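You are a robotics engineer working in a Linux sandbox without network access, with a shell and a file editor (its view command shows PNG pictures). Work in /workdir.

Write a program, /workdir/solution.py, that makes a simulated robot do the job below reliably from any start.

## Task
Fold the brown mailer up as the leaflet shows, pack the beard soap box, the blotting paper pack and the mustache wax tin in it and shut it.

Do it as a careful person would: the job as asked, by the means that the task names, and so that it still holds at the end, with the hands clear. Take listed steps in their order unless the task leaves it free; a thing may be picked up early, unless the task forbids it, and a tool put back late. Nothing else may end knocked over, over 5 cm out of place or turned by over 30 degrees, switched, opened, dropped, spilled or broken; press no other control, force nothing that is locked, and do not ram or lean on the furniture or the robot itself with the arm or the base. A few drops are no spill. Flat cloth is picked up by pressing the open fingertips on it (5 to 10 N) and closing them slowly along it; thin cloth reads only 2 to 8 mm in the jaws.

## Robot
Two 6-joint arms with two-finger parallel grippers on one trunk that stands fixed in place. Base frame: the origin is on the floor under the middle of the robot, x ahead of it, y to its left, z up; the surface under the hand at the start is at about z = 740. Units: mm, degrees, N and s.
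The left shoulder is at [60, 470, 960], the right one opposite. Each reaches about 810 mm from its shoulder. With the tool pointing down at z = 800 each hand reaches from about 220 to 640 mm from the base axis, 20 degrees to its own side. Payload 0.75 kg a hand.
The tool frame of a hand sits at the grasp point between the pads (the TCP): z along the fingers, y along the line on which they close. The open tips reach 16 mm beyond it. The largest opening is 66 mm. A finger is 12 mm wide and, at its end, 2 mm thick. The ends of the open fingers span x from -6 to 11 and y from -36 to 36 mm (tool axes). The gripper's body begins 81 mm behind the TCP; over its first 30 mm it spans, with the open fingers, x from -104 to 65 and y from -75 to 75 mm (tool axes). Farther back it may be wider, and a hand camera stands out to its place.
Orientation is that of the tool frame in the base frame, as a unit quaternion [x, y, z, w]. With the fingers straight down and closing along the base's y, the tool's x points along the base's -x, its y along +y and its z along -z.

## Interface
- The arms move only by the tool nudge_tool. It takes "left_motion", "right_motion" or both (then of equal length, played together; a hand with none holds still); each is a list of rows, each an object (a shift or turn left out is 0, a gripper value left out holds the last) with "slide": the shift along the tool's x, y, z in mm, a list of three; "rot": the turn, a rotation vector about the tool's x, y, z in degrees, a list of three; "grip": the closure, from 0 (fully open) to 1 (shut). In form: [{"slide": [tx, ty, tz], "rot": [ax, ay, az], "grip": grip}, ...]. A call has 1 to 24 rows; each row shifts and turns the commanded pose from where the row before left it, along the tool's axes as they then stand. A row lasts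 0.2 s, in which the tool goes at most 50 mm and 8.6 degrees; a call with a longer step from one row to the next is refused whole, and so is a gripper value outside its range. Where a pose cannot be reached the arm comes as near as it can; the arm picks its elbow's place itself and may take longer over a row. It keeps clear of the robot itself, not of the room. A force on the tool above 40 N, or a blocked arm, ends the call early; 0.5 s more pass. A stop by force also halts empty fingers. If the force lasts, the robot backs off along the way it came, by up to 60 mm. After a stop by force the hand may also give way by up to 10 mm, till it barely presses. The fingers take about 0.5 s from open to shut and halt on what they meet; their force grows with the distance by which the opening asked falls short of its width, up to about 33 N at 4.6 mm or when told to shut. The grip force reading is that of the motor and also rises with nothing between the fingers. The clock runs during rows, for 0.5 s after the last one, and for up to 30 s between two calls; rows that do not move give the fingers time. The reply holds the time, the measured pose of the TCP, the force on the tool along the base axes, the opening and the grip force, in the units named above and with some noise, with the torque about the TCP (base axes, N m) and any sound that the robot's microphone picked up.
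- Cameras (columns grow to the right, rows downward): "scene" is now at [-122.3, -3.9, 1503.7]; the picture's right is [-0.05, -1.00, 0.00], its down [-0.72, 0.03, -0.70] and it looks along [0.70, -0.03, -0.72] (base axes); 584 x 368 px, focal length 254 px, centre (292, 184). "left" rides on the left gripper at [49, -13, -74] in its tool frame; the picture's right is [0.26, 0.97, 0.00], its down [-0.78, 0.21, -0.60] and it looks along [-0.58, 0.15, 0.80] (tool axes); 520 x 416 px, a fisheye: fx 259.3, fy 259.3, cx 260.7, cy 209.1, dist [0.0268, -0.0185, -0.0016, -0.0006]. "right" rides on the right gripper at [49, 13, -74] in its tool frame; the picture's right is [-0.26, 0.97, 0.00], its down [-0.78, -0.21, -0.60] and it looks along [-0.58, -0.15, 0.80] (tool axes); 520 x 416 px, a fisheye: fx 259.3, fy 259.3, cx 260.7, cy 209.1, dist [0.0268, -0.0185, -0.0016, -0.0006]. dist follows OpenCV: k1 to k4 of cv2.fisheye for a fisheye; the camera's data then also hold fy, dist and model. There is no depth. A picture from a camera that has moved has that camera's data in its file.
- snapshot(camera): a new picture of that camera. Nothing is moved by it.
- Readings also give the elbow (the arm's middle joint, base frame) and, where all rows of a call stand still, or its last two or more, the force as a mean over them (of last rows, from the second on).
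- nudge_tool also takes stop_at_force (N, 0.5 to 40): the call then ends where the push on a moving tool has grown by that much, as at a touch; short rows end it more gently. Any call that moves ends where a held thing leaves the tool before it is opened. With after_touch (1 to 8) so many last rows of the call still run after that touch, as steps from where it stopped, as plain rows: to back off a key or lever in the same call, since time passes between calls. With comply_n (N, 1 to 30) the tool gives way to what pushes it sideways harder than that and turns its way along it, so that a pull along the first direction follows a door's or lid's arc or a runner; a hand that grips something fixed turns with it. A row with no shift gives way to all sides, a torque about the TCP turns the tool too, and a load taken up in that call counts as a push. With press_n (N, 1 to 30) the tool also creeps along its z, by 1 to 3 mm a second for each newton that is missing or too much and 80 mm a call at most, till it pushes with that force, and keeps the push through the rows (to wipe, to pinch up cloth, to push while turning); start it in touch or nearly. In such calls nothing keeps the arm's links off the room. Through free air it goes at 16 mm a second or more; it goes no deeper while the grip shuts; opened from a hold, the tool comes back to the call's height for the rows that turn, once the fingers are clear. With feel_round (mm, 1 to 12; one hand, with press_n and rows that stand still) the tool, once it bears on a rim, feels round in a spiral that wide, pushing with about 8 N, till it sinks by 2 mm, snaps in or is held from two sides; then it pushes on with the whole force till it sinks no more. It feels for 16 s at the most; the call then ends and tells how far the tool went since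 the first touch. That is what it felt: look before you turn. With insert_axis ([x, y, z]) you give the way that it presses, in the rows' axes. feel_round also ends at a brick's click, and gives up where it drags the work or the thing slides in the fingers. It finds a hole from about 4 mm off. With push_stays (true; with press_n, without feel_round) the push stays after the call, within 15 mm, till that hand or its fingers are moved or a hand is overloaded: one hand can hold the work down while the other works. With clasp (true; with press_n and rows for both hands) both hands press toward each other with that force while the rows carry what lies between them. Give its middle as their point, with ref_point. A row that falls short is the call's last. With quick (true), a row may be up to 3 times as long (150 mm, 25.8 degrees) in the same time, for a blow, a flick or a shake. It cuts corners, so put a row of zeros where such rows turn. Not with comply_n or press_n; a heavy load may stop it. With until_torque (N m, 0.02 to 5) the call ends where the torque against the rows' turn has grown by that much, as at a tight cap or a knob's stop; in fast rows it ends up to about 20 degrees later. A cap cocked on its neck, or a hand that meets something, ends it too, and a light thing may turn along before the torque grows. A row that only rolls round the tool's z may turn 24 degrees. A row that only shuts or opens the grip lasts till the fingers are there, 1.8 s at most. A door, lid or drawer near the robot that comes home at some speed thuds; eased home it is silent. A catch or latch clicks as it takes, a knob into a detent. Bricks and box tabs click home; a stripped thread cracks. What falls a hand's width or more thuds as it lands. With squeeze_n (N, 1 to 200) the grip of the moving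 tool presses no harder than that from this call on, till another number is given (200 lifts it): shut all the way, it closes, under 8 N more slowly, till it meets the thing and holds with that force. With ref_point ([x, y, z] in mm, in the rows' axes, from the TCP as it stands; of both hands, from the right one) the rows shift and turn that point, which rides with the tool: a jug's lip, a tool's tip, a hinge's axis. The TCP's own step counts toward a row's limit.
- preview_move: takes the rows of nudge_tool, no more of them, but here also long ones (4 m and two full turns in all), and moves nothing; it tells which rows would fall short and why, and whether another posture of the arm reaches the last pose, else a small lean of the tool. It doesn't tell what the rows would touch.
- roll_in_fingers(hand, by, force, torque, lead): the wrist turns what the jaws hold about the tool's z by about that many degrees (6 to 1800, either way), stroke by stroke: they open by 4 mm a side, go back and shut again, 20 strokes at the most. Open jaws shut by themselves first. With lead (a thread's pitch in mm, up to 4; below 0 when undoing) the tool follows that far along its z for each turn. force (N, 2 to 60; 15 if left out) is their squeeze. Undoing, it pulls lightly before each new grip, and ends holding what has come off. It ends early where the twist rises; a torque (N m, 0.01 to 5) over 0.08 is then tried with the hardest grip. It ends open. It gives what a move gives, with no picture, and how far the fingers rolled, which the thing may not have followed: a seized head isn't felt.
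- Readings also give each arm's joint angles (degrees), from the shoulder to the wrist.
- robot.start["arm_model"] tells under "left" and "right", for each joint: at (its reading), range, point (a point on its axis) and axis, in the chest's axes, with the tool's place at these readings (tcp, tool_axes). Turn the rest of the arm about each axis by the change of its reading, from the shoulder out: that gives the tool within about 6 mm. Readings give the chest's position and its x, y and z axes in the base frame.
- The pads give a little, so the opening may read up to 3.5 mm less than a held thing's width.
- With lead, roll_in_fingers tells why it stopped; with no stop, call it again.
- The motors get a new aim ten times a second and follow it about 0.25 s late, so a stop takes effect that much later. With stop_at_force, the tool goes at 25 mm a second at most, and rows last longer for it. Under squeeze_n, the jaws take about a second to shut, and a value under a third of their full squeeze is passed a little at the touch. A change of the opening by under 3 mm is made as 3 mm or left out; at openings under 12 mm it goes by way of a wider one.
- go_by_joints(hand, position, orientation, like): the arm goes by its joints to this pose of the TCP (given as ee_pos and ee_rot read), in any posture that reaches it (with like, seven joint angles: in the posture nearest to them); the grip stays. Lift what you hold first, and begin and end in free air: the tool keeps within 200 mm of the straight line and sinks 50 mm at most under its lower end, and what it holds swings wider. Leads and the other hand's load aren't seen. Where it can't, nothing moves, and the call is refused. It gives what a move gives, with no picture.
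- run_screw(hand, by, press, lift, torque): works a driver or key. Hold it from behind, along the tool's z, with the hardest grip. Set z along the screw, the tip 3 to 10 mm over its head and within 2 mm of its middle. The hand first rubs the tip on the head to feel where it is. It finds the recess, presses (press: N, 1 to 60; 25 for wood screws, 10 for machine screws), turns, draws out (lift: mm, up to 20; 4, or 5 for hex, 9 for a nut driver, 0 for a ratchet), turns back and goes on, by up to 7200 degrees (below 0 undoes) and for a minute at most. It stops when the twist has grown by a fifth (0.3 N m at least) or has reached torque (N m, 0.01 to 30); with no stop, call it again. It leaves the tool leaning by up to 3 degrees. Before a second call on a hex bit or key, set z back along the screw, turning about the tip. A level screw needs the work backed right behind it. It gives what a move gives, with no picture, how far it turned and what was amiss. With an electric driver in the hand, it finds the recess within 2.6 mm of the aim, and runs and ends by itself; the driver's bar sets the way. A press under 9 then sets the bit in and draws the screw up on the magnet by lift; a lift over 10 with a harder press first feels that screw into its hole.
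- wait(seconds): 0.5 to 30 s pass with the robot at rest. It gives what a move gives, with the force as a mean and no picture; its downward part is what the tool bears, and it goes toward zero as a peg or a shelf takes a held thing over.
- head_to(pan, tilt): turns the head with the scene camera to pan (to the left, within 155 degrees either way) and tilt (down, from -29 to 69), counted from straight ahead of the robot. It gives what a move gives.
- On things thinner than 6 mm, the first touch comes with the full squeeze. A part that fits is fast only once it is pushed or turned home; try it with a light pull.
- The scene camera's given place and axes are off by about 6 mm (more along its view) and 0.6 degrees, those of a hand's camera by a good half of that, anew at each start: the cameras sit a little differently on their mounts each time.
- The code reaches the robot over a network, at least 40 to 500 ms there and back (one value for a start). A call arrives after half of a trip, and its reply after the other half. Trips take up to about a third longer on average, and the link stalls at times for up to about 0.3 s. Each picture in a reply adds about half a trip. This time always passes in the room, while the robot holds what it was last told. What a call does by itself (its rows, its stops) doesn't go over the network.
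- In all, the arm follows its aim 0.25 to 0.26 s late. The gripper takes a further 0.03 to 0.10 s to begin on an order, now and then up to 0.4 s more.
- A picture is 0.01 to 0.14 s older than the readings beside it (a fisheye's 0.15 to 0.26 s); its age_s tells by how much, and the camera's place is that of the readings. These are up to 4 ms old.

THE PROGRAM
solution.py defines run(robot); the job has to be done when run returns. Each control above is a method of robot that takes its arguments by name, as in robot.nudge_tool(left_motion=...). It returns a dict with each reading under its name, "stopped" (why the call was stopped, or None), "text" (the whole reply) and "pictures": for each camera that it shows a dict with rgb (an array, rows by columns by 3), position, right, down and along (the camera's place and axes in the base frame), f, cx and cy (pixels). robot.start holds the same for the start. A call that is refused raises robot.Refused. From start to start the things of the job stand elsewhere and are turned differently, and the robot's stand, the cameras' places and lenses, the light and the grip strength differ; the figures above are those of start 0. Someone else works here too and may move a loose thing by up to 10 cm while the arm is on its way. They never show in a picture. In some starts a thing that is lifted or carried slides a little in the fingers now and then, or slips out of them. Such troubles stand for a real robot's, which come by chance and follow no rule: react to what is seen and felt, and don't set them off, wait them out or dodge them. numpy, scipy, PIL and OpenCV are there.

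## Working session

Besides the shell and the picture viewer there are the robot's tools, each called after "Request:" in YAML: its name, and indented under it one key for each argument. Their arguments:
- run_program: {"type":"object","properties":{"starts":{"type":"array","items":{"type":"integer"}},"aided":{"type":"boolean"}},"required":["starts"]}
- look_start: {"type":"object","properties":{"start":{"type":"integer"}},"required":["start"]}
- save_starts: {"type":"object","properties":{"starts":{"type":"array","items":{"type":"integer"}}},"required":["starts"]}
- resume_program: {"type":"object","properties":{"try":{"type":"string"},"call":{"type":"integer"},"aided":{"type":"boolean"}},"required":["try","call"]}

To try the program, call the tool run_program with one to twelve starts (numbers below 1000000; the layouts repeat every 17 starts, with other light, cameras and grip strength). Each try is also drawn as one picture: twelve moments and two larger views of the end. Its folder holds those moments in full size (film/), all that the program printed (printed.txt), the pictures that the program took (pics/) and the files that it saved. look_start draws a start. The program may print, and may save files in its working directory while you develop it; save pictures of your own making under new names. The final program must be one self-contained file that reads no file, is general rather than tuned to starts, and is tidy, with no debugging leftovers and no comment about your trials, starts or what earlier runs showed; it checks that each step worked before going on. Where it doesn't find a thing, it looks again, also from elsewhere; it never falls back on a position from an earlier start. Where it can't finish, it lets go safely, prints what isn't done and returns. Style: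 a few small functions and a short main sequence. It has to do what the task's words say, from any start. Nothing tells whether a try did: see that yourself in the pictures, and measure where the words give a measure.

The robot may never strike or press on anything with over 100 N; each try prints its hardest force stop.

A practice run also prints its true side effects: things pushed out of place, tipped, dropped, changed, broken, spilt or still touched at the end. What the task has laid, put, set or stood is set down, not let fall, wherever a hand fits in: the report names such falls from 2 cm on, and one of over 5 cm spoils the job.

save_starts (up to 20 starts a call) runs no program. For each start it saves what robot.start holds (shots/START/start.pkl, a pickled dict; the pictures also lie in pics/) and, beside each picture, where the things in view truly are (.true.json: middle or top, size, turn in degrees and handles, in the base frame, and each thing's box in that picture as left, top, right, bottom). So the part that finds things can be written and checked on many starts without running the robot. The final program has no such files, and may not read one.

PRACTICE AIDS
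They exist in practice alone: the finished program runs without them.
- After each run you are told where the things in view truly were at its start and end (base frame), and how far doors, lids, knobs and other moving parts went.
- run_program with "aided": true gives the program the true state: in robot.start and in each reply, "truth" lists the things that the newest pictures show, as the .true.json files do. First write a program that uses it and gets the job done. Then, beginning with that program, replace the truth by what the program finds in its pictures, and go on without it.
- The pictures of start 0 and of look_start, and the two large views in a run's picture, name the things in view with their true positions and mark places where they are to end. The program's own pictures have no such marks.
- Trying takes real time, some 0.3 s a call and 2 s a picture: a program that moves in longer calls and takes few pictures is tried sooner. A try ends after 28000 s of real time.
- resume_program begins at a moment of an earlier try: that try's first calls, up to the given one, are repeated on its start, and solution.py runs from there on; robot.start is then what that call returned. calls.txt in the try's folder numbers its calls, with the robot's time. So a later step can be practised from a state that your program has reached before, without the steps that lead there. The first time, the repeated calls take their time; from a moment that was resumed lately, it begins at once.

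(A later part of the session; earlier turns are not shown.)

```bash
cd /workdir && ls && wc -l src/* && python3 dev/sum.py 56
```

```text
dev
pics
runs
shots
solution.py
src
src_ctx10
src_ctx6
src_ctx7
src_ctx8
src_ctx9
start0
   73 src/00_head.py
   60 src/10_kin.py
  110 src/30_model.py
  157 src/40_vision.py
  157 src/50_belief.py
   86 src/52_survey.py
   56 src/55_things.py
  221 src/60_rig.py
  106 src/65_hand.py
   43 src/70_setup.py
  381 src/80_steps.py
  211 src/85_pack.py
   90 src/88_main.py
 1751 total
47 (L13): cal | clear | bring:  (295,11,7) | bring:  (282,4,1) | lift: B36 | bring: B33 (360,5,1) | raise: F94 Lfe-37 Rfe-37 | raise: F81 B96 Lbe-34 Rbe-34 | fold: F89 B81 Rfe91 Rbe91 | fold: Lfe95 Lbe90 | raise: Lo49 Lt8 Li10 | squared: B87 | rolled: Lo90 Lt99 Li50 | roll: Lt81 Li99 Lfe90 c2 | seat: Lt90 Li89 | raise: Ro48 Ri15 | squared | rolled: Ro90 Rt99 Ri50 | roll: Rt81 Ri98 c2 | seat: Rt89 Ri90 | pack:  (6,46,12) | pack:  (16,-46,11) | pack:  (-0,-2,11) | fold: B90 tuck65 Rt94 Ri85 | fold: Lw92 | fold: Rw91 | shut: lid91 tuck88
48 (L14): cal | clear | bring:  (278,11,-2) | lift: B35 | bring: B32 (362,9,0) | **PRINT raise the front wall: a move was stopped: stopped in row 2 (right hand): the force on the tool passed its limit at 40 N (the readings are from a** | raise | raise: F93 Lfe-38 Rfe-38 | raise: F85 B91 Lbe-24 Rbe-24 | fold: F90 B79 Rfe93 Rbe88 | fold: Lfe93 Lbe89 | raise: Lo49 Lt10 Li9 | squared: B87 | rolled: Lo90 Lt99 Li51 | roll: Lt82 Li97 Lfe90 c2 | seat: Lt91 Li88 | raise: Ro48 Rt9 Ri8 | squared | rolled: Ro90 Rt99 Ri50 | roll: Rt80 Ri99 Rfe90 c2 | seat: Rt89 Ri91 | pack:  (0,50,12) | pack:  (15,-47,11) | pack:  (-2,-5,11) | fold: B90 tuck64 | fold: Lw93 | fold: Rw92 | shut: lid91 tuck88
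49 (L15): cal | clear | bring:  (281,6,1) | lift: B36 | bring: B33 (358,6,0) | raise: F93 Lfe-37 Rfe-37 | raise: F80 B95 Lbe-32 Rbe-32 | fold: F90 B79 Rfe90 Rbe74 | fold: B82 Lfe93 Lbe90 | raise: Lo49 Lt8 Li10 | squared: B87 | rolled: Lo90 Lt99 Li53 | roll: Lt81 Li98 Lfe90 c2 | seat: Lt90 Li90 | raise: Ro48 Rt8 Ri11 Rbe90 | squared | rolled: Ro90 Rt99 Ri49 | roll: B89 Rt81 Ri98 c2 | seat: Rt89 Ri90 | pack:  (0,48,12) | pack:  (16,-48,11) | pack:  (-5,-1,11) | fold: tuck66 Rt94 Ri85 | fold: Lw93 | fold: Rw93 | shut: lid91 tuck88
50 (L16): cal | **PRINT clear the bench: the blotting paper pack is not where it was** | clear | **PRINT clear the bench: the blotting paper pack is not where it was** | clear | clear | bring:  (286,14,-2) | lift: B35 | bring: B32 (363,13,0) | raise: F92 Lfe-33 Rfe-33 | raise: F80 B95 Lbe-32 Rbe-32 | fold: F90 B81 Rfe90 Rbe92 | fold: B78 Lfe92 Lbe75 | raise: Lo48 Lt10 Li6 Lbe89 | squared: B88 | rolled: Lo90 Lt99 Li50 | roll: Lt80 Li99 Lfe90 c2 | seat: Lt89 Li90 | raise: Ro47 Rt13 Ri11 | squared | rolled: Ro90 Rt99 Ri54 | roll: Rt80 Ri99 Rbe90 c2 | seat: Rt95 Ri85 | pack:  (3,44,11) | pack:  (12,-46,11) | pack:  (-8,-1,11) | fold: tuck67 | fold: Lw90 | fold: Rw92 | shut: B91 lid91 tuck88
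51 (L0): cal | **PRINT clear the bench: the blotting paper pack is not where it was** | clear | clear | bring:  (280,9,2) | **PRINT lift the lid: a move was stopped: stopped in row 4 (right hand): the force on the tool passed its limit at 40 N (the readings are from after the** | lift | lift: B35 | bring: B33 (364,4,1) | raise: F93 Lfe-37 Rfe-37 | raise: F88 B91 Lbe-23 Rbe-23 | fold: B77 Rfe90 Rbe88 | fold: Lfe96 Lbe89 | raise: Lo48 Lt9 Li9 | squared: B88 | rolled: Lo90 Lt99 Li51 | roll: Lt80 Li99 Lfe90 c2 | seat: Lt91 Li89 | raise: Ro48 Rt6 Ri10 | squared | rolled: Ro90 Rt99 Ri50 | roll: Rt81 Ri99 c2 | seat: Rt89 Ri91 | pack:  (5,48,12) | pack:  (16,-45,11) | **PRINT pack the blotting paper pack: the blotting paper pack is not where it was** | pack:  (187,353,8) | **PRINT pack the blotting paper pack: the blotting paper pack is not where it was** | pack:  (187,353,8) | **PRINT pack the blotting paper pack: the blotting paper pack is not where it was** | pack:  (187,353,8) | **PRINT pack the blotting paper pack: the blotting paper pack is not where it was** | pack:  (187,353,8) | **PRINT pack the blotting paper pack: the blotting paper pack is not where it was** | pack:  (187,353,8) | **PRINT pack the blotting paper pack: the blotting paper pack is not where it was** | pack:  (187,353,8) | **ERR ['main:1871', 'job:1748', 'fill:1726', 'achieve:1688'] Unfinished('could not pack the blotting paper pack')**
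52 (L1): cal | **PRINT clear the bench: the beard soap box is not where it was** | clear | clear | bring:  (284,11,3) | lift | lift: B36 | bring: B33 (358,8,1) | raise: F94 Lfe-39 Rfe-39 | raise: F81 B95 Lbe-31 Rbe-31 | fold: F90 B82 Rfe91 Rbe89 | fold: Lfe94 Lbe89 | raise: Lo48 Lt12 Li7 | squared: B87 | rolled: Lo90 Lt99 Li52 | roll: Lt81 Li98 Lfe90 c2 | seat: Lt88 Li91 | raise: Ro48 Rt8 Ri9 | squared | rolled: Ro90 Rt99 Ri53 | roll: Rt82 Ri97 c2 | seat: Rt89 Ri90 | pack:  (3,43,12) | pack:  (14,-47,11) | pack:  (-3,-5,11) | fold: B90 tuck64 | fold: Lw92 | fold: Rw93 | shut: lid91 tuck88
53 (L2): cal | clear | bring:  (293,4,11) | bring:  (287,7,1) | lift: B36 | bring: B33 (367,6,1) | **PRINT raise the front wall: a move was stopped: stopped in row 3 (right hand): the force on the tool passed its limit at 40 N (the readings are from a** | raise: F10 | raise: F93 Lfe-37 Rfe-37 | raise: F81 B94 Lbe-29 Rbe-29 | fold: F90 B79 Rfe88 Rbe90 | fold: Lfe95 Lbe90 | raise: Lo48 Lt9 Li9 | squared: B87 | rolled: Lo90 Lt99 Li53 | roll: Lt82 Li98 Lfe90 c2 | seat: Lt93 Li86 | raise: Ro48 Rt11 Ri7 | squared | rolled: Ro90 Rt99 Ri52 | roll: Rt81 Ri99 c2 | seat: B89 Rt88 Ri91 | pack:  (7,48,12) | pack:  (16,-48,11) | pack:  (-3,-3,11) | fold: tuck66 | fold: Lw94 | fold: Rw92 | shut: lid91 tuck88
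54 (L3): cal | clear | bring:  (257,14,13) | bring:  (277,5,2) | lift: B35 | bring: B32 (364,7,1) | raise: F93 Lfe-36 Rfe-36 | raise: F80 B96 Lbe-35 Rbe-35 | fold: F90 B80 Rfe85 Rbe72 | fold: B83 Lfe93 Lbe89 | raise: Lo49 Lt8 Li10 | squared: B88 | rolled: Lo90 Lt99 Li52 | roll: Lt80 Li99 Lfe90 c2 | seat: Lt90 Li89 | raise: Ro48 Rt10 Ri10 Rbe90 | squared | rolled: Ro90 Rt99 Ri51 Rfe90 | roll: Rt80 Ri99 c2 | seat: Rt92 Ri87 | pack:  (2,46,12) | pack:  (17,-45,11) | pack:  (-4,-3,11) | fold: tuck65 | fold: Lw92 | fold: Rw93 | shut: B91 lid91 tuck88 Lw88 | **ERR ['main:1871', 'job:1749', 'shut:1737', 'achieve:1688'] Unfinished('could not shut the lid')**
55 (L4): cal | **PRINT clear the bench: the mustache wax tin is not where it was** | clear | bring:  (290,18,-5) | bring:  (281,8,-1) | lift: B36 | bring: B34 (361,10,0) | raise: F93 Lfe-37 Rfe-37 | raise: F87 B91 Lbe-24 Rbe-24 | fold: F90 B79 Rfe92 Rbe90 | fold: Lfe94 Lbe89 | raise: Lo49 Lt8 Li11 | squared: B87 | rolled: Lo90 Lt99 Li49 | roll: Lt80 Li99 Lfe90 c2 | seat: Lt90 Li89 | raise: Ro48 Ri14 | squared | rolled: Ro89 Rt98 Ri50 | roll: Rt80 Ri99 c2 | seat: Rt94 Ri86 | pack:  (-1,47,12) | pack:  (18,-48,11) | pack:  (-4,-4,11) | fold: tuck66 | fold: Lw92 | fold: Rw93 | shut: B91 lid91 tuck88
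56 (L5): cal | clear | bring:  (283,9,1) | lift: B35 | bring: B32 (367,9,0) | raise: F93 Lfe-35 Rfe-35 | raise: F80 B97 Lbe-37 Rbe-37 | fold: F90 B82 Rfe87 Rbe91 | fold: B79 Lfe94 Lbe76 | raise: Lo48 Li20 Lbe91 | squared: B87 | rolled: Lo88 Lt15 Li128 Lfe89 | roll: Lo52 Lt34 Li77 | squared | **PRINT roll the left wall: a move was stopped: stopped in row 3 (left hand): the force on the tool passed its limit at 40 N (the readings are from afte** | roll: Li62 Lfe94 | squared | **PRINT roll the left wall: a move was stopped: stopped in row 3 (left hand): the force on the tool passed its limit at 42 N (the readings are from afte** | roll: Lo20 Ro23 Rfe78 | **ERR ['main:1871', 'job:1747', 'fold_up:1716', 'achieve:1688'] Unfinished('could not roll the left wall')**
```

```bash
cd /workdir && cat src/00_head.py src/60_rig.py src/65_hand.py
```

```text
"""Fold a roll-end mailer with two hands, pack three things in it and shut it."""
import re

import cv2
import numpy as np
from scipy.ndimage import map_coordinates
from scipy.optimize import least_squares
from scipy.spatial.transform import Rotation

TABLE = 740.0
SIDE = {"left": 1, "right": -1}
OTHER = {"left": "right", "right": "left"}
UP = np.array([0.0, 0.0, 1.0])


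class Unfinished(Exception):
    """A step could not be done."""


# ---------------------------------------------------------------- geometry

def turn(axis, degrees):
    x, y, z = np.asarray(axis, float) / np.linalg.norm(axis)
    k = np.array([[0, -z, y], [z, 0, -x], [-y, x, 0]])
    a = np.radians(degrees)
    return np.eye(3) + np.sin(a) * k + (1 - np.cos(a)) * k @ k


def rx(a):
    return turn((1, 0, 0), a)


def ry(a):
    return turn((0, 1, 0), a)


def rz(a):
    return turn((0, 0, 1), a)


def pose(rot=None, pos=(0, 0, 0)):
    t = np.eye(4)
    t[:3, :3] = np.eye(3) if rot is None else rot
    t[:3, 3] = pos
    return t


def inv(t):
    return pose(t[:3, :3].T, -t[:3, :3].T @ t[:3, 3])


def apply(t, points):
    return np.asarray(points, float) @ t[:3, :3].T + t[:3, 3]


def rotvec(rot):
    return Rotation.from_matrix(rot).as_rotvec(degrees=True)


def small_pose(x):
    """The pose of a shift x[:3] and a rotation vector x[3:]."""
    return pose(Rotation.from_rotvec(x[3:], degrees=True).as_matrix(), x[:3])


def unit(v):
    v = np.asarray(v, float)
    return v / (np.linalg.norm(v, axis=-1, keepdims=True) + 1e-12)


def wrap(degrees):
    return (degrees + 180) % 360 - 180


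# ---------------------------------------------------------------- moving the arms

TIP = np.array([3.0, 0.0, 16.2])
OPENING = 66.0
STIFFNESS = np.radians([70.0, 265.0, 220.0, 28.0, 70.0, 10.0])
FRICTION = np.array([0.13, 0.85, 0.48, 0.14, 0.2, 0.22])
SAG = np.array([[0, 0, 0, 0], [-0.28, 2.33, 0.34, -0.17], [0, -0.34, 1.39, 0.25],
                [0, 0, 1.52, 1.38], [0, 0, -1.45, 0.82], [0, 0, 0, 1.04]])


def sag(hand, q):
    """How far its own weight pulls each joint from its aim."""
    points, axes, tool = chain(hand, q)
    masses = [points[2], points[3], tool[:3, 3], apply(tool, (-100, 0, 0))]
    return sum(SAG[:, k] * (np.cross(axes, m - points) @ -UP) / 1000 for k, m in enumerate(masses))


class Way:
    """A waypoint: the tool's true pose, the opening, and the force with which the fingertips push."""

    def __init__(self, tool, gap=0.0, force=(0, 0, 0)):
        self.tool, self.gap, self.force = tool, gap, np.array(force, float)

    def toward(self, other, t):
        rot = self.tool[:3, :3] @ Rotation.from_rotvec(t * rotvec(self.tool[:3, :3].T @ other.tool[:3, :3]), degrees=True).as_matrix()
        tip = (1 - t) * apply(self.tool, TIP) + t * apply(other.tool, TIP)
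        return Way(pose(rot, tip - rot @ TIP), (1 - t) * self.gap + t * other.gap, (1 - t) * self.force + t * other.force)

    def shifted(self, shift, gap=None, force=(0, 0, 0)):
        return Way(pose(None, shift) @ self.tool, self.gap if gap is None else gap, force)


class Arm:
    """What one arm was last told, and how to make its soft joints go where they should."""

    def __init__(self, hand, belief, reply):
        self.hand, self.belief = hand, belief
        self.read(reply)
        self.restart(self.resting(), OPENING)

    def resting(self):
        """The command that holds the arm where it is, which is what a stop leaves it with."""
        return forward(self.hand, self.q - sag(self.hand, self.q))

    def restart(self, command, gap):
        self.command, self.way = command, Way(self.tool(), gap)
        self.aim, self.heading, self.trim = self.q.copy(), np.zeros(6), np.zeros(6)

    def read(self, reply):
        rot = Rotation.from_quat(reply[self.hand + "_ee_rot"]).as_matrix()
        self.reading = pose(rot, reply[self.hand + "_ee_pos"])
        self.q = inverse(self.hand, self.reading)
        self.gap = reply[self.hand + "_finger_gap"]
        self.force = np.array(reply[self.hand + "_ft_force"])

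    def tool(self):
        return self.belief.tool(self.hand, self.q)

    def tip(self, finger=0):
        return apply(self.tool(), TIP + (0, finger * self.gap / 2, 0))

    def plan(self, way):
        """The command for a waypoint, with the joints' sag, friction and give allowed for."""
        q = self.belief.joints(self.hand, way.tool)
        moved = np.abs(q - self.aim) > 0.04
        self.heading = np.where(moved, np.sign(q - self.aim), self.heading)
        self.aim, self.way = np.where(moved, q, self.aim), way
        push = torques(self.hand, q, TIP, way.force) / STIFFNESS
        command = forward(self.hand, np.clip(q - sag(self.hand, q) + FRICTION * self.heading + self.trim + push, *RANGE))
        return command, float(np.clip(1 - way.gap / OPENING, 0, 1))


def split(step, grip, count):
    """One step as so many rows."""
    spin, rows = rotvec(step[:3, :3]) / count, []
    for k in range(count):
        slide = Rotation.from_rotvec(-k * spin, degrees=True).apply(step[:3, 3] / count)
        rows.append({"slide": slide.tolist(), "rot": spin.tolist(), "grip": grip})
    return rows


class Rig:
    """Both arms, the cameras and what is known of the mailer."""

    def __init__(self, robot):
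        self.robot, self.belief = robot, Belief()
        self.arms = {hand: Arm(hand, self.belief, robot.start) for hand in SIDE}
        self.hands = {hand: Hand(self, hand) for hand in SIDE}
        self.clicks, self.carrying = 0, False

    def listen(self, reply):
        self.clicks += reply.get("heard", "").count("click")
        return reply

    def take(self, reply):
        self.reply = self.listen(reply)
        for arm in self.arms.values():
            arm.read(reply)

    def move(self, paths, step=20.0):
        """Take each hand named through its waypoints, at most `step` mm in a row."""
        plan = []
        for ways in zip(*paths.values()):
            starts = [self.arms[hand].way for hand in paths]
            count = max(self.row_count(a, b, step) for a, b in zip(starts, ways))
            for t in np.arange(1, count + 1) / count:
                plan.append({hand: self.arms[hand].plan(a.toward(b, t)) for hand, a, b in zip(paths, starts, ways)})
        for _ in range(4):
            plan = self.play(plan)
            if not plan:
                return
        raise Unfinished("a move was stopped again and again")

    def play(self, plan):
        """Send commands as rows. Returns those that are left when a thing has slid off the fingers."""
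        rows, origin = {hand: [] for hand in plan[0]}, []
        for k, commands in enumerate(plan):
            steps = {hand: inv(self.arms[hand].command) @ command for hand, (command, _) in commands.items()}
            parts = 1 + int(max(max(np.linalg.norm(s[:3, 3]) / 48, np.linalg.norm(rotvec(s[:3, :3])) / 8.3) for s in steps.values()))
            origin += [k] * parts
            for hand, (command, grip) in commands.items():
                rows[hand] += split(steps[hand], grip, parts)
                self.arms[hand].command = command
        size = int(np.ceil(len(origin) / np.ceil(len(origin) / 24)))
        for k in range(0, len(origin), size):
            self.take(self.robot.nudge_tool(**{hand + "_motion": r[k:k + size] for hand, r in rows.items()}))
            short = max(map(float, re.findall(r"short by ([\d.]+) mm", self.reply["text"])), default=0)
            stop = self.reply["stopped"] or "out of reach" * (short > 10)
            if "left the tool" in stop and not self.carrying:
                for hand in rows:
                    self.arms[hand].command = self.arms[hand].resting()
                return plan[origin[k + int(re.search(r"row (\d+)", stop).group(1)) - 1]:]
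            if stop:
                for hand in rows:
                    self.arms[hand].restart(self.arms[hand].resting(), self.arms[hand].way.gap)
                raise Unfinished(f"a move was stopped: {stop}")
        return []

    @staticmethod
    def row_count(a, b, step):
        shift = np.linalg.norm(apply(a.tool, TIP) - apply(b.tool, TIP))
        spin = np.linalg.norm(rotvec(a.tool[:3, :3].T @ b.tool[:3, :3]))
        return 1 + int(max(shift / step, spin / min(7, 0.6 * step), np.linalg.norm(a.force - b.force) / 3))

    def go(self, hand, *ways, step=20.0):
        self.move({hand: list(ways)}, step)

    def settle(self, hand, tolerance=0.7):
        """Work off what is left between a free hand and its waypoint."""
        arm = self.arms[hand]
        for _ in range(3):
            if np.linalg.norm(arm.tip() - apply(arm.way.tool, TIP)) < tolerance:
                break
            miss = self.belief.joints(hand, arm.way.tool) - arm.q
            arm.trim += np.where(miss * arm.heading > 0, 0.7, 0.4) * miss
            arm.aim = arm.q.copy()
            self.go(hand, arm.way, arm.way)

    def jump(self, hand, tool):
        """A long move in free air, by the joints."""
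        arm = self.arms[hand]
        q = self.belief.joints(hand, tool)
        arm.command = forward(hand, q - sag(hand, q))
        self.take(self.robot.go_by_joints(hand=hand, position=arm.command[:3, 3].tolist(),
                                          orientation=Rotation.from_matrix(arm.command[:3, :3]).as_quat().tolist(),
                                          like=np.insert(q, 2, 0).tolist()))
        arm.restart(arm.command, arm.way.gap)

    def swing(self, hand, way):
        """A move in free air, straight in the joints."""
        start, end = (self.belief.joints(hand, w.tool) for w in (self.arms[hand].way, way))
        self.arms[hand].trim[:] = 0
        count = 1 + int(max(np.abs(end - start) * (2, 2, 2, 1, 1, 1)) / 7)
        self.go(hand, *[Way(self.belief.tool(hand, q), way.gap) for q in np.linspace(start, end, count + 1)[1:]], step=45)

    def feel(self, hand, way, force, reach=12.0, step=0.7):
        """Creep down from a waypoint until something pushes back with that force."""
        arm = self.arms[hand]
        self.go(hand, way.shifted(2 * UP), way, step=3)
        idle = min(arm.force[2], 4.0)
        for depth in np.arange(step, reach, step):
            self.go(hand, way.shifted(-depth * UP))
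            if arm.force[2] - idle > force:
                return
        raise Unfinished("a fingertip met nothing where it should have")

    def press(self, hand, force):
        """Bear down with a hand that touches, until it reads about that force."""
        arm = self.arms[hand]
        for _ in range(5):
            if abs(arm.force[2] - force) < 2:
                break
            self.go(hand, arm.way.shifted(0 * UP, force=arm.way.force - 0.5 * (force - arm.force[2]) * UP))

    def grip(self, hand, gap):
        """Move the fingers alone. Returns the opening that they reach."""
        arm = self.arms[hand]
        arm.way = arm.way.shifted(0 * UP, gap, arm.way.force)
        self.take(self.robot.nudge_tool(**{hand + "_motion": [{"grip": 1 - gap / OPENING}]}))
        return arm.gap

    def pause(self, seconds):
        self.take(self.robot.wait(seconds=seconds))

    def picture(self, camera):
        return Picture(self.listen(self.robot.snapshot(camera=camera))["pictures"][camera])

    def look(self, camera, reaches=(12, 7, 4, 3)):
        return self.belief.update(camera, self.picture(camera), reaches)


def attitude(heading, lean=0.0, toward=0.0):
    """The tool pointing down with the camera's side toward `heading`, its wrist then leant toward an azimuth."""
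    return turn(rz(toward) @ (0, 1, 0), lean) @ rz(heading + 180) @ ry(180)


def at(rot, point, gap=0.0, finger=0, force=(0, 0, 0)):
    """The waypoint with the middle between the fingertips (or one of them: +1, -1) at a point."""
    return Way(pose(rot, np.asarray(point, float) - rot @ (TIP + (0, finger * gap / 2, 0))), gap, force)


def home(hand):
    """Over the things beside the mailer."""
    return at(attitude(180), (350, 330 * SIDE[hand], 1000), OPENING)


def post(hand):
    """Beside the mailer, with the camera on it."""
    s = SIDE[hand]
    return at(attitude(90 * s, 30, 90 * s), (345, 10 + 215 * s, 970), OPENING)


class Hand:
    """An arm at work on the mailer. Places are given as for the left hand, in the mailer's frame.

    A stance is the heading of the hand's camera side, the wrist's lean and the azimuth that it leans to."""

    def __init__(self, rig, name):
        self.rig, self.name, self.arm, self.side = rig, name, rig.arms[name], SIDE[name]
        self.mirror = np.array([1, self.side, 1])
        self.busy, self.way_out = False, None

    def way(self, point, stance, gap=0.0, finger=0, force=(0, 0, 0)):
        box, (heading, lean, toward) = self.rig.belief.box(), stance
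        rot = box[:3, :3] @ attitude(heading * self.side, lean, toward * self.side)
        return at(rot, apply(box, point * self.mirror), gap, finger * self.side, self.along(force))

    def along(self, vector):
        return self.rig.belief.box()[:3, :3] @ (vector * self.mirror)

    def squared(self, heading, lean, toward):
        """The stance that stays the same to the robot however the mailer is turned."""
        askew = self.side * self.rig.belief.place()[2]
        return heading - askew, lean, toward - askew

    def tip(self, finger=0):
        return apply(inv(self.rig.belief.box()), self.arm.tip(finger * self.side)) * self.mirror

    def angles(self):
        """The hinge angles, named as for the left hand."""
        swap = {self.name: "left", OTHER[self.name]: "right"}
        return {" ".join(swap.get(word, word) for word in name.split()): angle
                for name, angle in self.rig.belief.angles().items()}

    def spot(self, panel, point, angles):
        """Where a point of a panel, given in the flat blank, lies at these hinge angles."""
        return apply(fold(angles)[panel], point)

    def go(self, *ways, step=12.0):
        self.rig.go(self.name, *ways, step=step)

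    def shift(self, vector, gap=None, step=20.0):
        self.go(self.arm.way.shifted(self.along(vector), gap), step=step)

    def swing(self, way):
        self.busy, self.way_out = True, None
        self.rig.swing(self.name, way)

    def leave(self, *shifts):
        """Stop pushing, let go and withdraw: by these shifts, the way it came, or back along the fingers."""
        self.shift((0, 0, 0))
        if self.arm.gap > self.arm.way.gap + 1.5:
            self.rig.grip(self.name, min(max(self.arm.gap + 8, 36), OPENING))
        for vector in shifts or self.way_out or ():
            self.shift(vector, step=np.linalg.norm(vector) / 4 + 2)
        if not shifts and not self.way_out:
            back = -50 * self.arm.way.tool[:3, 2]
            self.go(self.arm.way.shifted(back), self.arm.way.shifted(back + 50 * UP))
        self.rig.swing(self.name, post(self.name))
        self.rig.jump(self.name, post(self.name).tool)
        self.busy = False

    def land(self, point, stance, force, above=(0, 0, 60), height=1.4, reach=12.0):
        """Press down on a place of the card with the shut fingertips."""
        point = np.array([*point, height + 5.6])
        self.swing(self.way(point + above, stance))
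        self.go(self.way(point + 4 * UP, stance), step=20)
        self.way_out = (0, 0, 10), above
        self.rig.feel(self.name, self.way(point, stance), 2.0, reach)
        self.rig.press(self.name, force)

    def hold(self, point, stance, force, above=(0, 0, 60), height=1.4):
        self.land(point, stance, force, above, height)
        survey(self.rig)
        if np.linalg.norm(self.tip()[:2] - point) > 14:
            raise Unfinished("the mailer is not under the holding hand")

    def hold_ridge(self):
        self.hold((-25, 89), (0, 45, 90), 16, (0, 30, 50), 64.5)

    def clamp(self, force=10.0, place=36.0, lean=20.0):
        """Take the standing front wall between the fingers, bring the mailer to the bench and bear down on it."""
        belief, way = self.rig.belief, self.way(np.array([-FLOOR_U, place, 33]), (-90, lean, 90), 44)
        self.swing(way.shifted(self.along((-45, 10, 75))))
        self.go(way.shifted(self.along((-14, 0, 42))), way)
        self.way_out = (-12, 5, 45), (-35, 10, 35)
        self.rig.settle(self.name, 1.5)
        if not 0.8 < self.rig.grip(self.name, 0) < 6:
            raise Unfinished("the front wall is not between the fingers")
        if not belief.near(BENCH, 12, 4):
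            start = belief.box()
            belief.x[belief.PLACE] = BENCH
            self.go(Way(belief.box() @ inv(start) @ self.arm.way.tool), step=8)
        self.rig.press(self.name, force)
        survey(self.rig)
```

```bash
cd /workdir && cat src/70_setup.py src/80_steps.py
```

```text
# ---------------------------------------------------------------- finding the mailer

def find_mailer(rig):
    """Find the flat blank from the head, turning it if need be."""
    belief = rig.belief
    for pan, tilt in ((0, 55), (12, 48), (-12, 62), (0, 55)):
        rig.take(rig.robot.head_to(pan=pan, tilt=tilt))
        scene = rig.picture("scene")
        place = find_blank(scene, belief.camera("scene", scene))
        if place is not None:
            belief.reset(belief.PLACE, place, (20, 20, 4))
            if belief.update("scene", scene, (7, 4, 3, 2)) > GOOD_FIT:
                return
    raise Unfinished("the mailer is nowhere to be seen")


def calibrate(rig):
    """Learn how the cameras sit and how the joints misread, from the fingers and from several views of the blank."""
    belief = rig.belief
    for hand in SIDE:
        rig.jump(hand, home(hand).tool)
        belief.reset(belief.CAMERA[hand], *fit_fingers(rig.picture(hand), hand, rig.arms[hand].gap)[:2])
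    find_mailer(rig)
    views = (180, 20, 90, (0, 40, 130)), (90, 35, 90, (10, 120, 90)), (150, 25, 30, (60, 20, 110))
    for hand, s in SIDE.items():
        good = 0
        for heading, lean, toward, shift in 2 * views:
            point = belief.box()[:3, 3] + np.multiply(shift, (1, s, 1))
            way = at(attitude(heading * s, lean, toward * s), np.maximum(point, (290, -np.inf, 0)), OPENING)
            while np.linalg.norm(apply(way.tool, (0, 0, -HAND)) - shoulder(hand)) > 570:
                way = way.shifted((-3, 10 * s, 0))
            rig.go(hand, way, way, step=40)
            if rig.look(hand, (28, 20, 12, 7, 4, 3)) > GOOD_FIT:
                good += 1
            else:
                say('view failed', hand, heading)
                rig.go(hand, home(hand), step=40)
                find_mailer(rig)
            if good == 3:
                break
        rig.go(hand, home(hand), step=40)


# ---------------------------------------------------------------- folding

# The mailer is folded at the bench. While its lid lies flat it needs more room ahead, and so lies nearer.
BENCH, NEAR = np.array([362, 10, 0]), np.array([278, 10, 0])


def drag(rig, place):
    """Slide the blank to a place with a fingertip on each side of it."""
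    belief, hands, start = rig.belief, rig.hands.values(), rig.belief.box()
    points = (-10, 125), (35, 125), (40, 75), (88, 112), (175, 105)
    for hand in hands:
        ahead = [min(apply(box, (*p, 0) * hand.mirror)[0] for box in (start, box_at(place))) > 260 for p in points]
        hand.land(points[np.argmax(ahead)], hand.squared(180, 30, 90), 9)
    paths = {hand.name: [] for hand in hands}
    for stage in np.linspace(belief.place(), place, 6)[1:]:
        for hand in hands:
            tip = apply(hand.arm.way.tool, TIP)
            shift = apply(box_at(stage) @ inv(start), tip) - tip
            paths[hand.name].append(hand.arm.way.shifted(shift, force=hand.arm.way.force + 4 * unit(shift) - 2 * UP))
    belief.x[belief.PLACE] = place
    rig.move(paths, step=6)
    rig.move({hand.name: [hand.arm.way.shifted(0 * UP), hand.arm.way.shifted(8 * UP)] for hand in hands}, step=3)


def push(hand, holder, ways, step=8.0):
    """Take a hand through waypoints while the holding hand sets itself against the push."""
    rest = holder.arm.way
    braced = [rest.shifted(0 * UP, force=rest.force[2] * UP - 0.55 * way.force * (1, 1, 0)) for way in ways]
    hand.rig.move({hand.name: ways, holder.name: braced}, step)
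    watch(hand, holder)


def force_home(hand, holder, way, limit=22.0):
    """Bear down until the fingertip is as deep as the waypoint or presses with the limit, and let the crease set."""
    want, normal = apply(way.tool, TIP), unit(way.force)
    for _ in range(12):
        push(hand, holder, [way], step=4)
        short = (want - hand.arm.tip()) @ normal
        if short < 0.7 or hand.arm.force[2] > limit:
            break
        way = way.shifted(-min(short, 2.0) * UP, force=way.force)
    hand.rig.pause(6)
    watch(hand, holder)


def pry(hand, holder, panel, edge, inward, heading, shape, strokes, slack):
    """Lift a flat panel with one upright finger against its cut edge; shape(angle) gives the hinge angles.

    The first stroke (angle, force) holds by friction alone and leaves the edge a little up; the second gets under it.
    A finger that gets ahead of its way by more than the slack has slipped."""
    rig, edge, inward = hand.rig, np.array([*edge, 0.0]), unit([*inward, 0])
    outward = np.degrees(np.arctan2(-inward[1], -inward[0]))
    finger = np.sign(wrap(heading - outward))

    def way(point, force=0.0):
        return hand.way(point, (heading, 6, outward), OPENING, finger, force * inward)

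    def stage(angle, depth, force):
        point = hand.spot(panel, edge, shape(angle))
        return way(point + (level - min(depth, point[2] / 2)) * UP - (force == 0) * 6 * inward, force)

    def stroke(low, top, force, depth):
        for part in (0.1, 2, force):
            start = stage(low, depth, part)
            push(hand, holder, [start.shifted(0 * UP, force=start.force + hand.arm.way.force[2] * UP)], 2)
            if low == 0:
                rig.press(hand.name, 4)
        angles = low + (top - low) * np.array([0.02, 0.04, 0.07, 0.11, 0.17, 0.25, 0.375, 0.5, 0.625, 0.75, 0.875, 1])
        push(hand, holder, [stage(a, depth, force if a < 30 else 0.6 * force) for a in angles], 5)
        ahead = np.linalg.norm(hand.arm.tip() - apply(hand.arm.way.tool, TIP))
        rig.pause(3)
        return ahead

    def find_table(clearance):
        hand.go(way(edge - clearance * inward + 9 * UP))
        rig.feel(hand.name, way(edge - clearance * inward + 4 * UP), 2.0)
        return hand.tip(finger)[2] + 0.4

    hand.swing(way(edge - 5 * inward + 60 * UP))
    hand.go(way(edge - 5 * inward + 25 * UP))
    rig.belief.loosen(3, 1)
    rig.look(hand.name)
    (first, force), (second, _) = strokes
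    level, height, low = find_table(5), hand.spot(panel, edge, hand.angles())[2], 0
    if height > 20:
        low = min(range(second - 4), key=lambda a: abs(hand.spot(panel, edge, shape(a))[2] - height))
        hand.go(stage(low, 10, 0))
    else:
        for more in (0, 2, -1):
            held = stroke(0, first, force + more, 0) < slack
            push(hand, holder, [stage(t * first, 0, 0) for t in (1, 0.6, 0.3)], 10)
            level = find_table(5 if held else 8)
            if held:
                break
            say('slip', more)
    if stroke(low, *strokes[1], 10) > 22:
        raise Unfinished("the edge slipped off the finger")


def lift_lid(hand, holder):
    """Pry the lid up by its wing, so that it stays half way up afterwards."""
    def turned(angle, force):
        box = hand.rig.belief.box()
        return Way(box @ fold({"back": angle})["back"] @ inv(box) @ pried.tool, OPENING, force * pried.force)

    WATCH[:] = "back", "lid", "left wing"
    holder.hold((-10, -5), (30, 25, 78), 18)
    pry(hand, holder, "left wing", (212, 115), (-0.89, -0.46), 110,
        lambda a: {"back": a, "lid": min(8, 0.4 * a)}, ((22, 5.5), (48, 5.5)), 12)
    pried = hand.arm.way
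    push(hand, holder, [turned(a, 0.7) for a in (8, 16, 24, 30)])
    hand.rig.pause(4)
    push(hand, holder, [turned(a, 0) for a in (22, 10, -2, -14)], 12)
    hand.leave((10, 45, 0), (10, 30, 60))


def fold_front(hand, holder):
    """Card springs back by a good third, so the wall is folded far over."""
    def way(angle, pushing=1):
        frame = fold({"front": angle})["front"]
        edge = hand.spot("front", (-119.4, np.interp(angle, (55, 100), (26, 42)), -1.4), {"front": angle})
        normal, down = (frame[:3, 2], frame[:3, 0]) if angle > 90 else (np.array([1, 0, 0]), -UP)
        stance = -90, np.interp(angle, (45, 100), (6, 20)), np.interp(angle, (45, 75), (180, 100))
        return hand.way(edge + 10 * down, stance, OPENING, 1, pushing * 4.5 * normal)

    WATCH[:] = "front", "back", "left front ear"
    holder.hold((12, 3), (-90, 38, 65), 23, (0, 0, 110))
    if hand.angles()["front"] < 32:
        pry(hand, holder, "front", (-119.4, 26), (1, 0), -90, lambda a: {"front": a}, ((26, 9), (45, 9)), 10)
    else:
        start = way(30, 0).shifted(hand.along((-6, 0, 0)))
        hand.swing(start.shifted(70 * UP))
        hand.go(start)
        push(hand, holder, [way(a) for a in (35, 45)], 6)
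    push(hand, holder, [way(a) for a in range(55, 146, 10)], 10)
    force_home(hand, holder, way(153))
    push(hand, holder, [way(a, 0) for a in range(140, 75, -15)], 12)
    hand.leave((-15, 10, 60))


def fold_back(hand, holder):
    """Swing the lid over with a level finger under the tuck flap, then slide down it and press on the back wall."""
    def way(angle, reach=245, pushing=1):
        angles = {"back": angle, "lid": pushing * np.interp(reach, (120, 245), (0, 7))}
        lean = min(np.interp(angle, (25, 50), (74, 80)), np.interp(reach, (170, 245), (40, 80)))
        toward = np.interp(angle, (25, 50), (14, 0)) + np.interp(reach, (105, 245), (70, 90))
        point = reach, np.interp(reach, (105, 245), (30, 60)), np.interp(reach, (170, 245), (-3.5, -10))
        force = pushing * 200 / (reach - FLOOR_U) * fold(angles)["lid"][:3, 2]
        stance = np.interp(angle, (40, 130), (95, 160)), lean, toward
        return hand.way(hand.spot("lid", point, angles), stance, force=force)

    WATCH[:] = "back", "lid", "front", "left back ear"
    holder.hold((-10, 147), (180, 38, 90), 20, (0, 30, 60))
    start = hand.angles()["back"] - 3
    hand.swing(way(start, pushing=0).shifted(hand.along((0, 100, 10))))
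    hand.go(way(start, pushing=0))
    push(hand, holder, [way(a) for a in np.linspace(start, 130, 10)[1:]], 10)
    push(hand, holder, [way(130, reach) for reach in (220, 195, 170, 140, 105)], 6)
    force_home(hand, holder, way(151, 105))
    push(hand, holder, [way(131, r, 0.3) for r in (105, 145, 195)] + [way(a, pushing=0) for a in range(125, 75, -12)], 10)
    hand.leave((0, 100, 0))


def fold_flap(hand, holder, way, behind, top):
    """Push a flap from behind round its upright crease, wait for the crease to set and let it come back."""
    start = way(-10, 0).shifted(hand.along(behind))
    hand.swing(start.shifted(hand.along((0, 85, 65))))
    hand.go(start)
    push(hand, holder, [way(a) for a in np.linspace(-10, top, 11)], 10)
    hand.rig.pause(5)
    push(hand, holder, [way(a, 0) for a in range(135, 74, -15)], 12)
    hand.shift((0, 90, 65))


def flap_stance(angle, wall):
    stances = {"front": ((200, 55, 90), (200, 55, 77)), "back": ((-20, 55, 90), (0, 55, 103))}[wall]
    return [np.interp(angle, (60, 140), pair) for pair in zip(*stances)]


def fold_ear(hand, holder, wall):
    """The ear is pushed low down, where the push hardly bends its wall."""
    ear, end = f"left {wall} ear", np.sign(PANELS[wall][1][0])

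    def way(angle, pushing=1):
        angles = {wall: 87, ear: angle}
        point = hand.spot(ear, (75 * end, 131, -3 - 3 * abs(np.cos(np.radians(angle)))), angles)
        return hand.way(point, flap_stance(angle, wall), force=pushing * 1.8 * fold(angles)[ear][:3, 2])

    WATCH[:] = f"{hand.name} {wall} ear", wall
    fold_flap(hand, holder, way, (36 * end, -10, 0), 150)


def fold_ears(hand, holder):
    holder.clamp()
    for wall in "back", "front":
        if hand.angles()[f"left {wall} ear"] < 70:
            fold_ear(hand, holder, wall)
    hand.leave((0, 5, 20))


# The side walls are worked on at this u, clear of the lid.
SIDE_U = -8


def rolling(hand, outer, curl, reach, pushing=1):
    """A fingertip on the inner wall, so far from its crease; the other finger comes up to the outer wall."""
    top = np.interp(curl, (25, 50, 135), (4, 16, 98))
    angles = {"left outer": outer, "left top": top, "left inner": curl - top}
    point = hand.spot("left inner", (SIDE_U, 163.1 + reach, -2), angles)
    lean, gap = np.interp(curl, (135, 155), (10, 0)), np.interp(curl, (135, 155), (OPENING, 50))
    force = np.interp(curl, (20, 35), (0.4, 1)) * 150 / (reach + 5) * fold(angles)["left inner"][:3, 2]
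    force[1] = min(force[1], np.interp(curl, (60, 100), (0, -1.5)))
    return hand.way(point, (0, lean, 90), gap, 1, pushing * force)


def raise_side(hand, holder):
    def prying(angle):
        outer, curl = np.interp(angle, (0, 28, 70), (0, 5, 35)), np.interp(angle, (0, 28, 70), (0, 28, 42))
        return {"left outer": outer, "left top": 0.3 * curl, "left inner": 0.7 * curl}

    def raising(outer):
        edge = hand.spot("left inner", (SIDE_U, 225.3, -1.4), {"left outer": outer, "left top": 10, "left inner": 28})
        return hand.way(edge - 12 * UP, (0, 6, 90), np.interp(outer, (40, 80), (OPENING, 25)), -1, (0, -2, 0))

    WATCH[:] = [f"{hand.name} {n}" for n in ("outer", "top", "inner", "front ear", "back ear")] + ["front", "back"]
    holder.clamp(20)
    pry(hand, holder, "left inner", (SIDE_U, 225.3), (0, -1), 0, prying, ((22, 9), (70, 9)), 20)
    push(hand, holder, [raising(a) for a in (45, 58, 70, 80, 90)])
    hand.rig.pause(3)
    push(hand, holder, [hand.arm.way.shifted(hand.along(v)) for v in ((0, 20, 10), (0, 90, 30), (0, 150, 30))], 15)
    hand.leave((0, 0, 30))


def square_back(hand, holder):
    """Push the back wall nearly upright by the lid's wing.

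    Leaning more, its ears stand too high for the side walls; leaning less, the wings are in their way."""
    lid = hand.angles()["lid"]
    ways = [hand.way(hand.spot("lid", (182, 122, -6), {"back": a, "lid": lid}), (180, 55, 85)) for a in (65, 74, 81, 85.5)]
    hand.swing(ways[0].shifted(hand.along((0, 70, 50))))
    for way in ways:
        hand.go(way, step=6)
        hand.rig.settle(hand.name, 1.2)
        watch(hand, holder)
    hand.go(ways[0])
    hand.shift((0, 70, 50))


def roll_side(hand, holder):
    """Roll the inner wall over the ears, pushing close to the creases first so that the wall's top bends too."""
    def on_outer(angle, pushing=1):
        angles = {"left outer": angle}
        force = pushing * 2.5 * fold(angles)["left outer"][:3, 2] * (1, 1, 0)
        return hand.way(hand.spot("left outer", (SIDE_U, 152, -2), angles), (0, 10, 90), OPENING, 1, force)

    ways = [rolling(hand, 90, c, np.interp(c, (110, 156), (17, 58))) for c in (45, 60, 80, 100, 115, 130, 140, 148, 156)]
    if hand.angles()["left top"] + hand.angles()["left inner"] < 60:
        start = rolling(hand, 45, 15, 50, 0)
        ways = [rolling(hand, a, 22, 50) for a in (50, 70, 90)] + [rolling(hand, 90, 25, 17)] + ways
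    else:
        start = on_outer(45, 0)
        ways = [on_outer(a) for a in (50, 70, 90)] + [on_outer(90).shifted(11 * UP, force=ways[3].force)] + ways[3:]
    hand.swing(start.shifted(hand.along((0, 40, 50))))
    hand.go(start.shifted(hand.along((0, 30, 0))), start.shifted(hand.along((0, 15, 0))))
    hand.rig.settle(hand.name, 2.0)
    for way in ways:
        push(hand, holder, [way])


def latch_side(hand, holder):
    """Squeeze the rolled wall together and draw the inner wall down until both its tabs have clicked."""
    rig, clicks = hand.rig, hand.rig.clicks
    for height in (10, 30, 20, 35):
        if height > 10:
            hand.go(hand.way(np.array([SIDE_U, 89, height]), (0, 0, 90), 24))
        rig.grip(hand.name, 0)
        watch(hand, holder)
        top = hand.tip()[2]
        for force in range(8, 40, 4):
            hand.go(hand.arm.way.shifted(0 * UP, force=-force * UP))
            if hand.tip()[2] < top - 3 or hand.arm.force[2] > 29:
                break
        watch(hand, holder)
        hand.shift((0, 0, 0))
        rig.grip(hand.name, 24)
        watch(hand, holder)
        if rig.clicks >= clicks + 2:
            break
    hand.leave((0, 0, 100))


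def fold_side(hand, holder):
    WATCH[:] = [f"{hand.name} {n}" for n in ("outer", "top", "inner", "front ear", "back ear")] + ["front", "back"]
    holder.clamp(20)
    square_back(hand, holder)
    mark(hand.rig, 'squared ' + hand.name, '')
    roll_side(hand, holder)
    mark(hand.rig, 'rolled ' + hand.name, '')
    latch_side(hand, holder)


def seat_side(hand):
    """Bear on the top of a side wall until its tabs are home."""
    WATCH[:] = [f"{hand.name} {n}" for n in ("outer", "top", "inner", "front ear", "back ear")] + ["front", "back"]
    rig, way = hand.rig, hand.way(np.array([-28, 86, 72]), (-90, 3, 90), 14)
    hand.swing(way.shifted(50 * UP))
    hand.go(way.shifted(4 * UP))
    rig.settle(hand.name)
    rig.feel(hand.name, way, 3.0)
    for force in (12, 20, 30):
        rig.press(hand.name, force)
        watch(hand, hand)
    rig.pause(3)
    hand.leave((0, 0, 10), (0, 0, 50))


# ---------------------------------------------------------------- shutting

def fold_tuck(hand, holder):
    """Take the tuck flap by its corner and turn it about its crease. Left a little open, it holds the lid shut."""
    def way(angles, gap, out=0.0):
        moved = box @ fold({**upright, **angles})["tuck"] @ inv(box @ fold(upright)["tuck"])
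        return Way(moved @ grasp.tool @ pose(None, (0, 0, -out)), gap)

    WATCH[:] = "back", "lid", "tuck"
    holder.hold_ridge()
    rig, box, now, upright = hand.rig, hand.rig.belief.box(), hand.angles(), {"back": 90}
    grasp = hand.way(hand.spot("tuck", (252, 52, 0), upright), (-90, 60, 90))
    hand.swing(way(now, 40, 60))
    hand.go(way(now, 40))
    rig.settle(hand.name, 1.5)
    rig.grip(hand.name, 4)
    watch(hand, holder)
    push(hand, holder, [way({"tuck": a}, 4) for a in np.linspace(now["tuck"], 120, 9)[1:]], 10)
    rig.pause(5)
    push(hand, holder, [way({"tuck": a}, 4) for a in (100, 85, 70)], 10)
    rig.grip(hand.name, 30)
    hand.leave((0, 55, 30))


def fold_wing(hand, holder):
    def way(angle, pushing=1):
        angles = {"back": 89, "lid": pushing * np.interp(angle, (0, 30, 90, 150), (0, 7, 0, -4)), "left wing": angle}
        point = hand.spot("left wing", (168, 125, -3 - 3 * abs(np.cos(np.radians(angle)))), angles)
        return hand.way(point, flap_stance(angle, "back"), force=pushing * 3 * fold(angles)["left wing"][:3, 2])

    WATCH[:] = "back", "lid", "tuck", hand.name + " wing"
    holder.clamp(20, 20, 10)
    fold_flap(hand, holder, way, (15, 0, 0), 152)
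    hand.leave((0, 5, 10))


def shut_lid(hand, holder):
    """One fingertip on the tuck flap and one on the lid bring the lid down with the flap inside the front wall."""
    def both(lid, tuck, on_lid, on_tuck, forward, down):
        angles = {"back": 89.5, "lid": lid, "tuck": tuck}
        rear = hand.spot("lid", (229 - on_lid, 30, -1.4), angles)
        front = hand.spot("tuck", (229 + on_tuck, 30, -1.4), angles)
        u, _, z = rear - front
        tilt = np.degrees(np.arctan2(z, u))
        stance = -90, np.hypot(tilt, 22), np.degrees(np.arctan2(22, -tilt))
        return hand.way((rear + front) / 2, stance, np.hypot(u, z), force=(forward, 0, -down))

    def one(panel, reach, lid, tuck, down):
        point = hand.spot(panel, (reach, 30, -1.4), {"back": 89.5, "lid": lid, "tuck": tuck})
        return hand.way(point, (-90, 22, 90), OPENING, 1 if panel == "tuck" else -1, (0, 0, -down))

    WATCH[:] = "back", "lid", "tuck", "left wing", "right wing", "front"
    holder.hold_ridge()
    ways = [one("tuck", 271, 0, tuck, down) for tuck, down in ((55, 0), (80, 2), (100, 3))]
    ways += [both(*stage) for stage in ((3, 116, 20, 42, 0, 3), (15, 116, 27, 41, -2, 4), (30, 116, 35, 39, -1, 5),
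                                        (45, 116, 43, 37, 0, 6), (55, 116, 48, 35, 1, 6), (63, 116, 52, 31, 2, 6),
                                        (72, 110, 54, 24, 2, 6))]
    ways += [one("lid", 175, lid, 90, down) for lid, down in ((76, 5), (83, 6), (90, 8), (91, 14))]
    hand.swing(ways[0].shifted(30 * UP))
    for way in ways:
        push(hand, holder, [way], 6)
    hand.rig.pause(5)
    hand.leave((0, 0, 10), (0, 0, 60))
```

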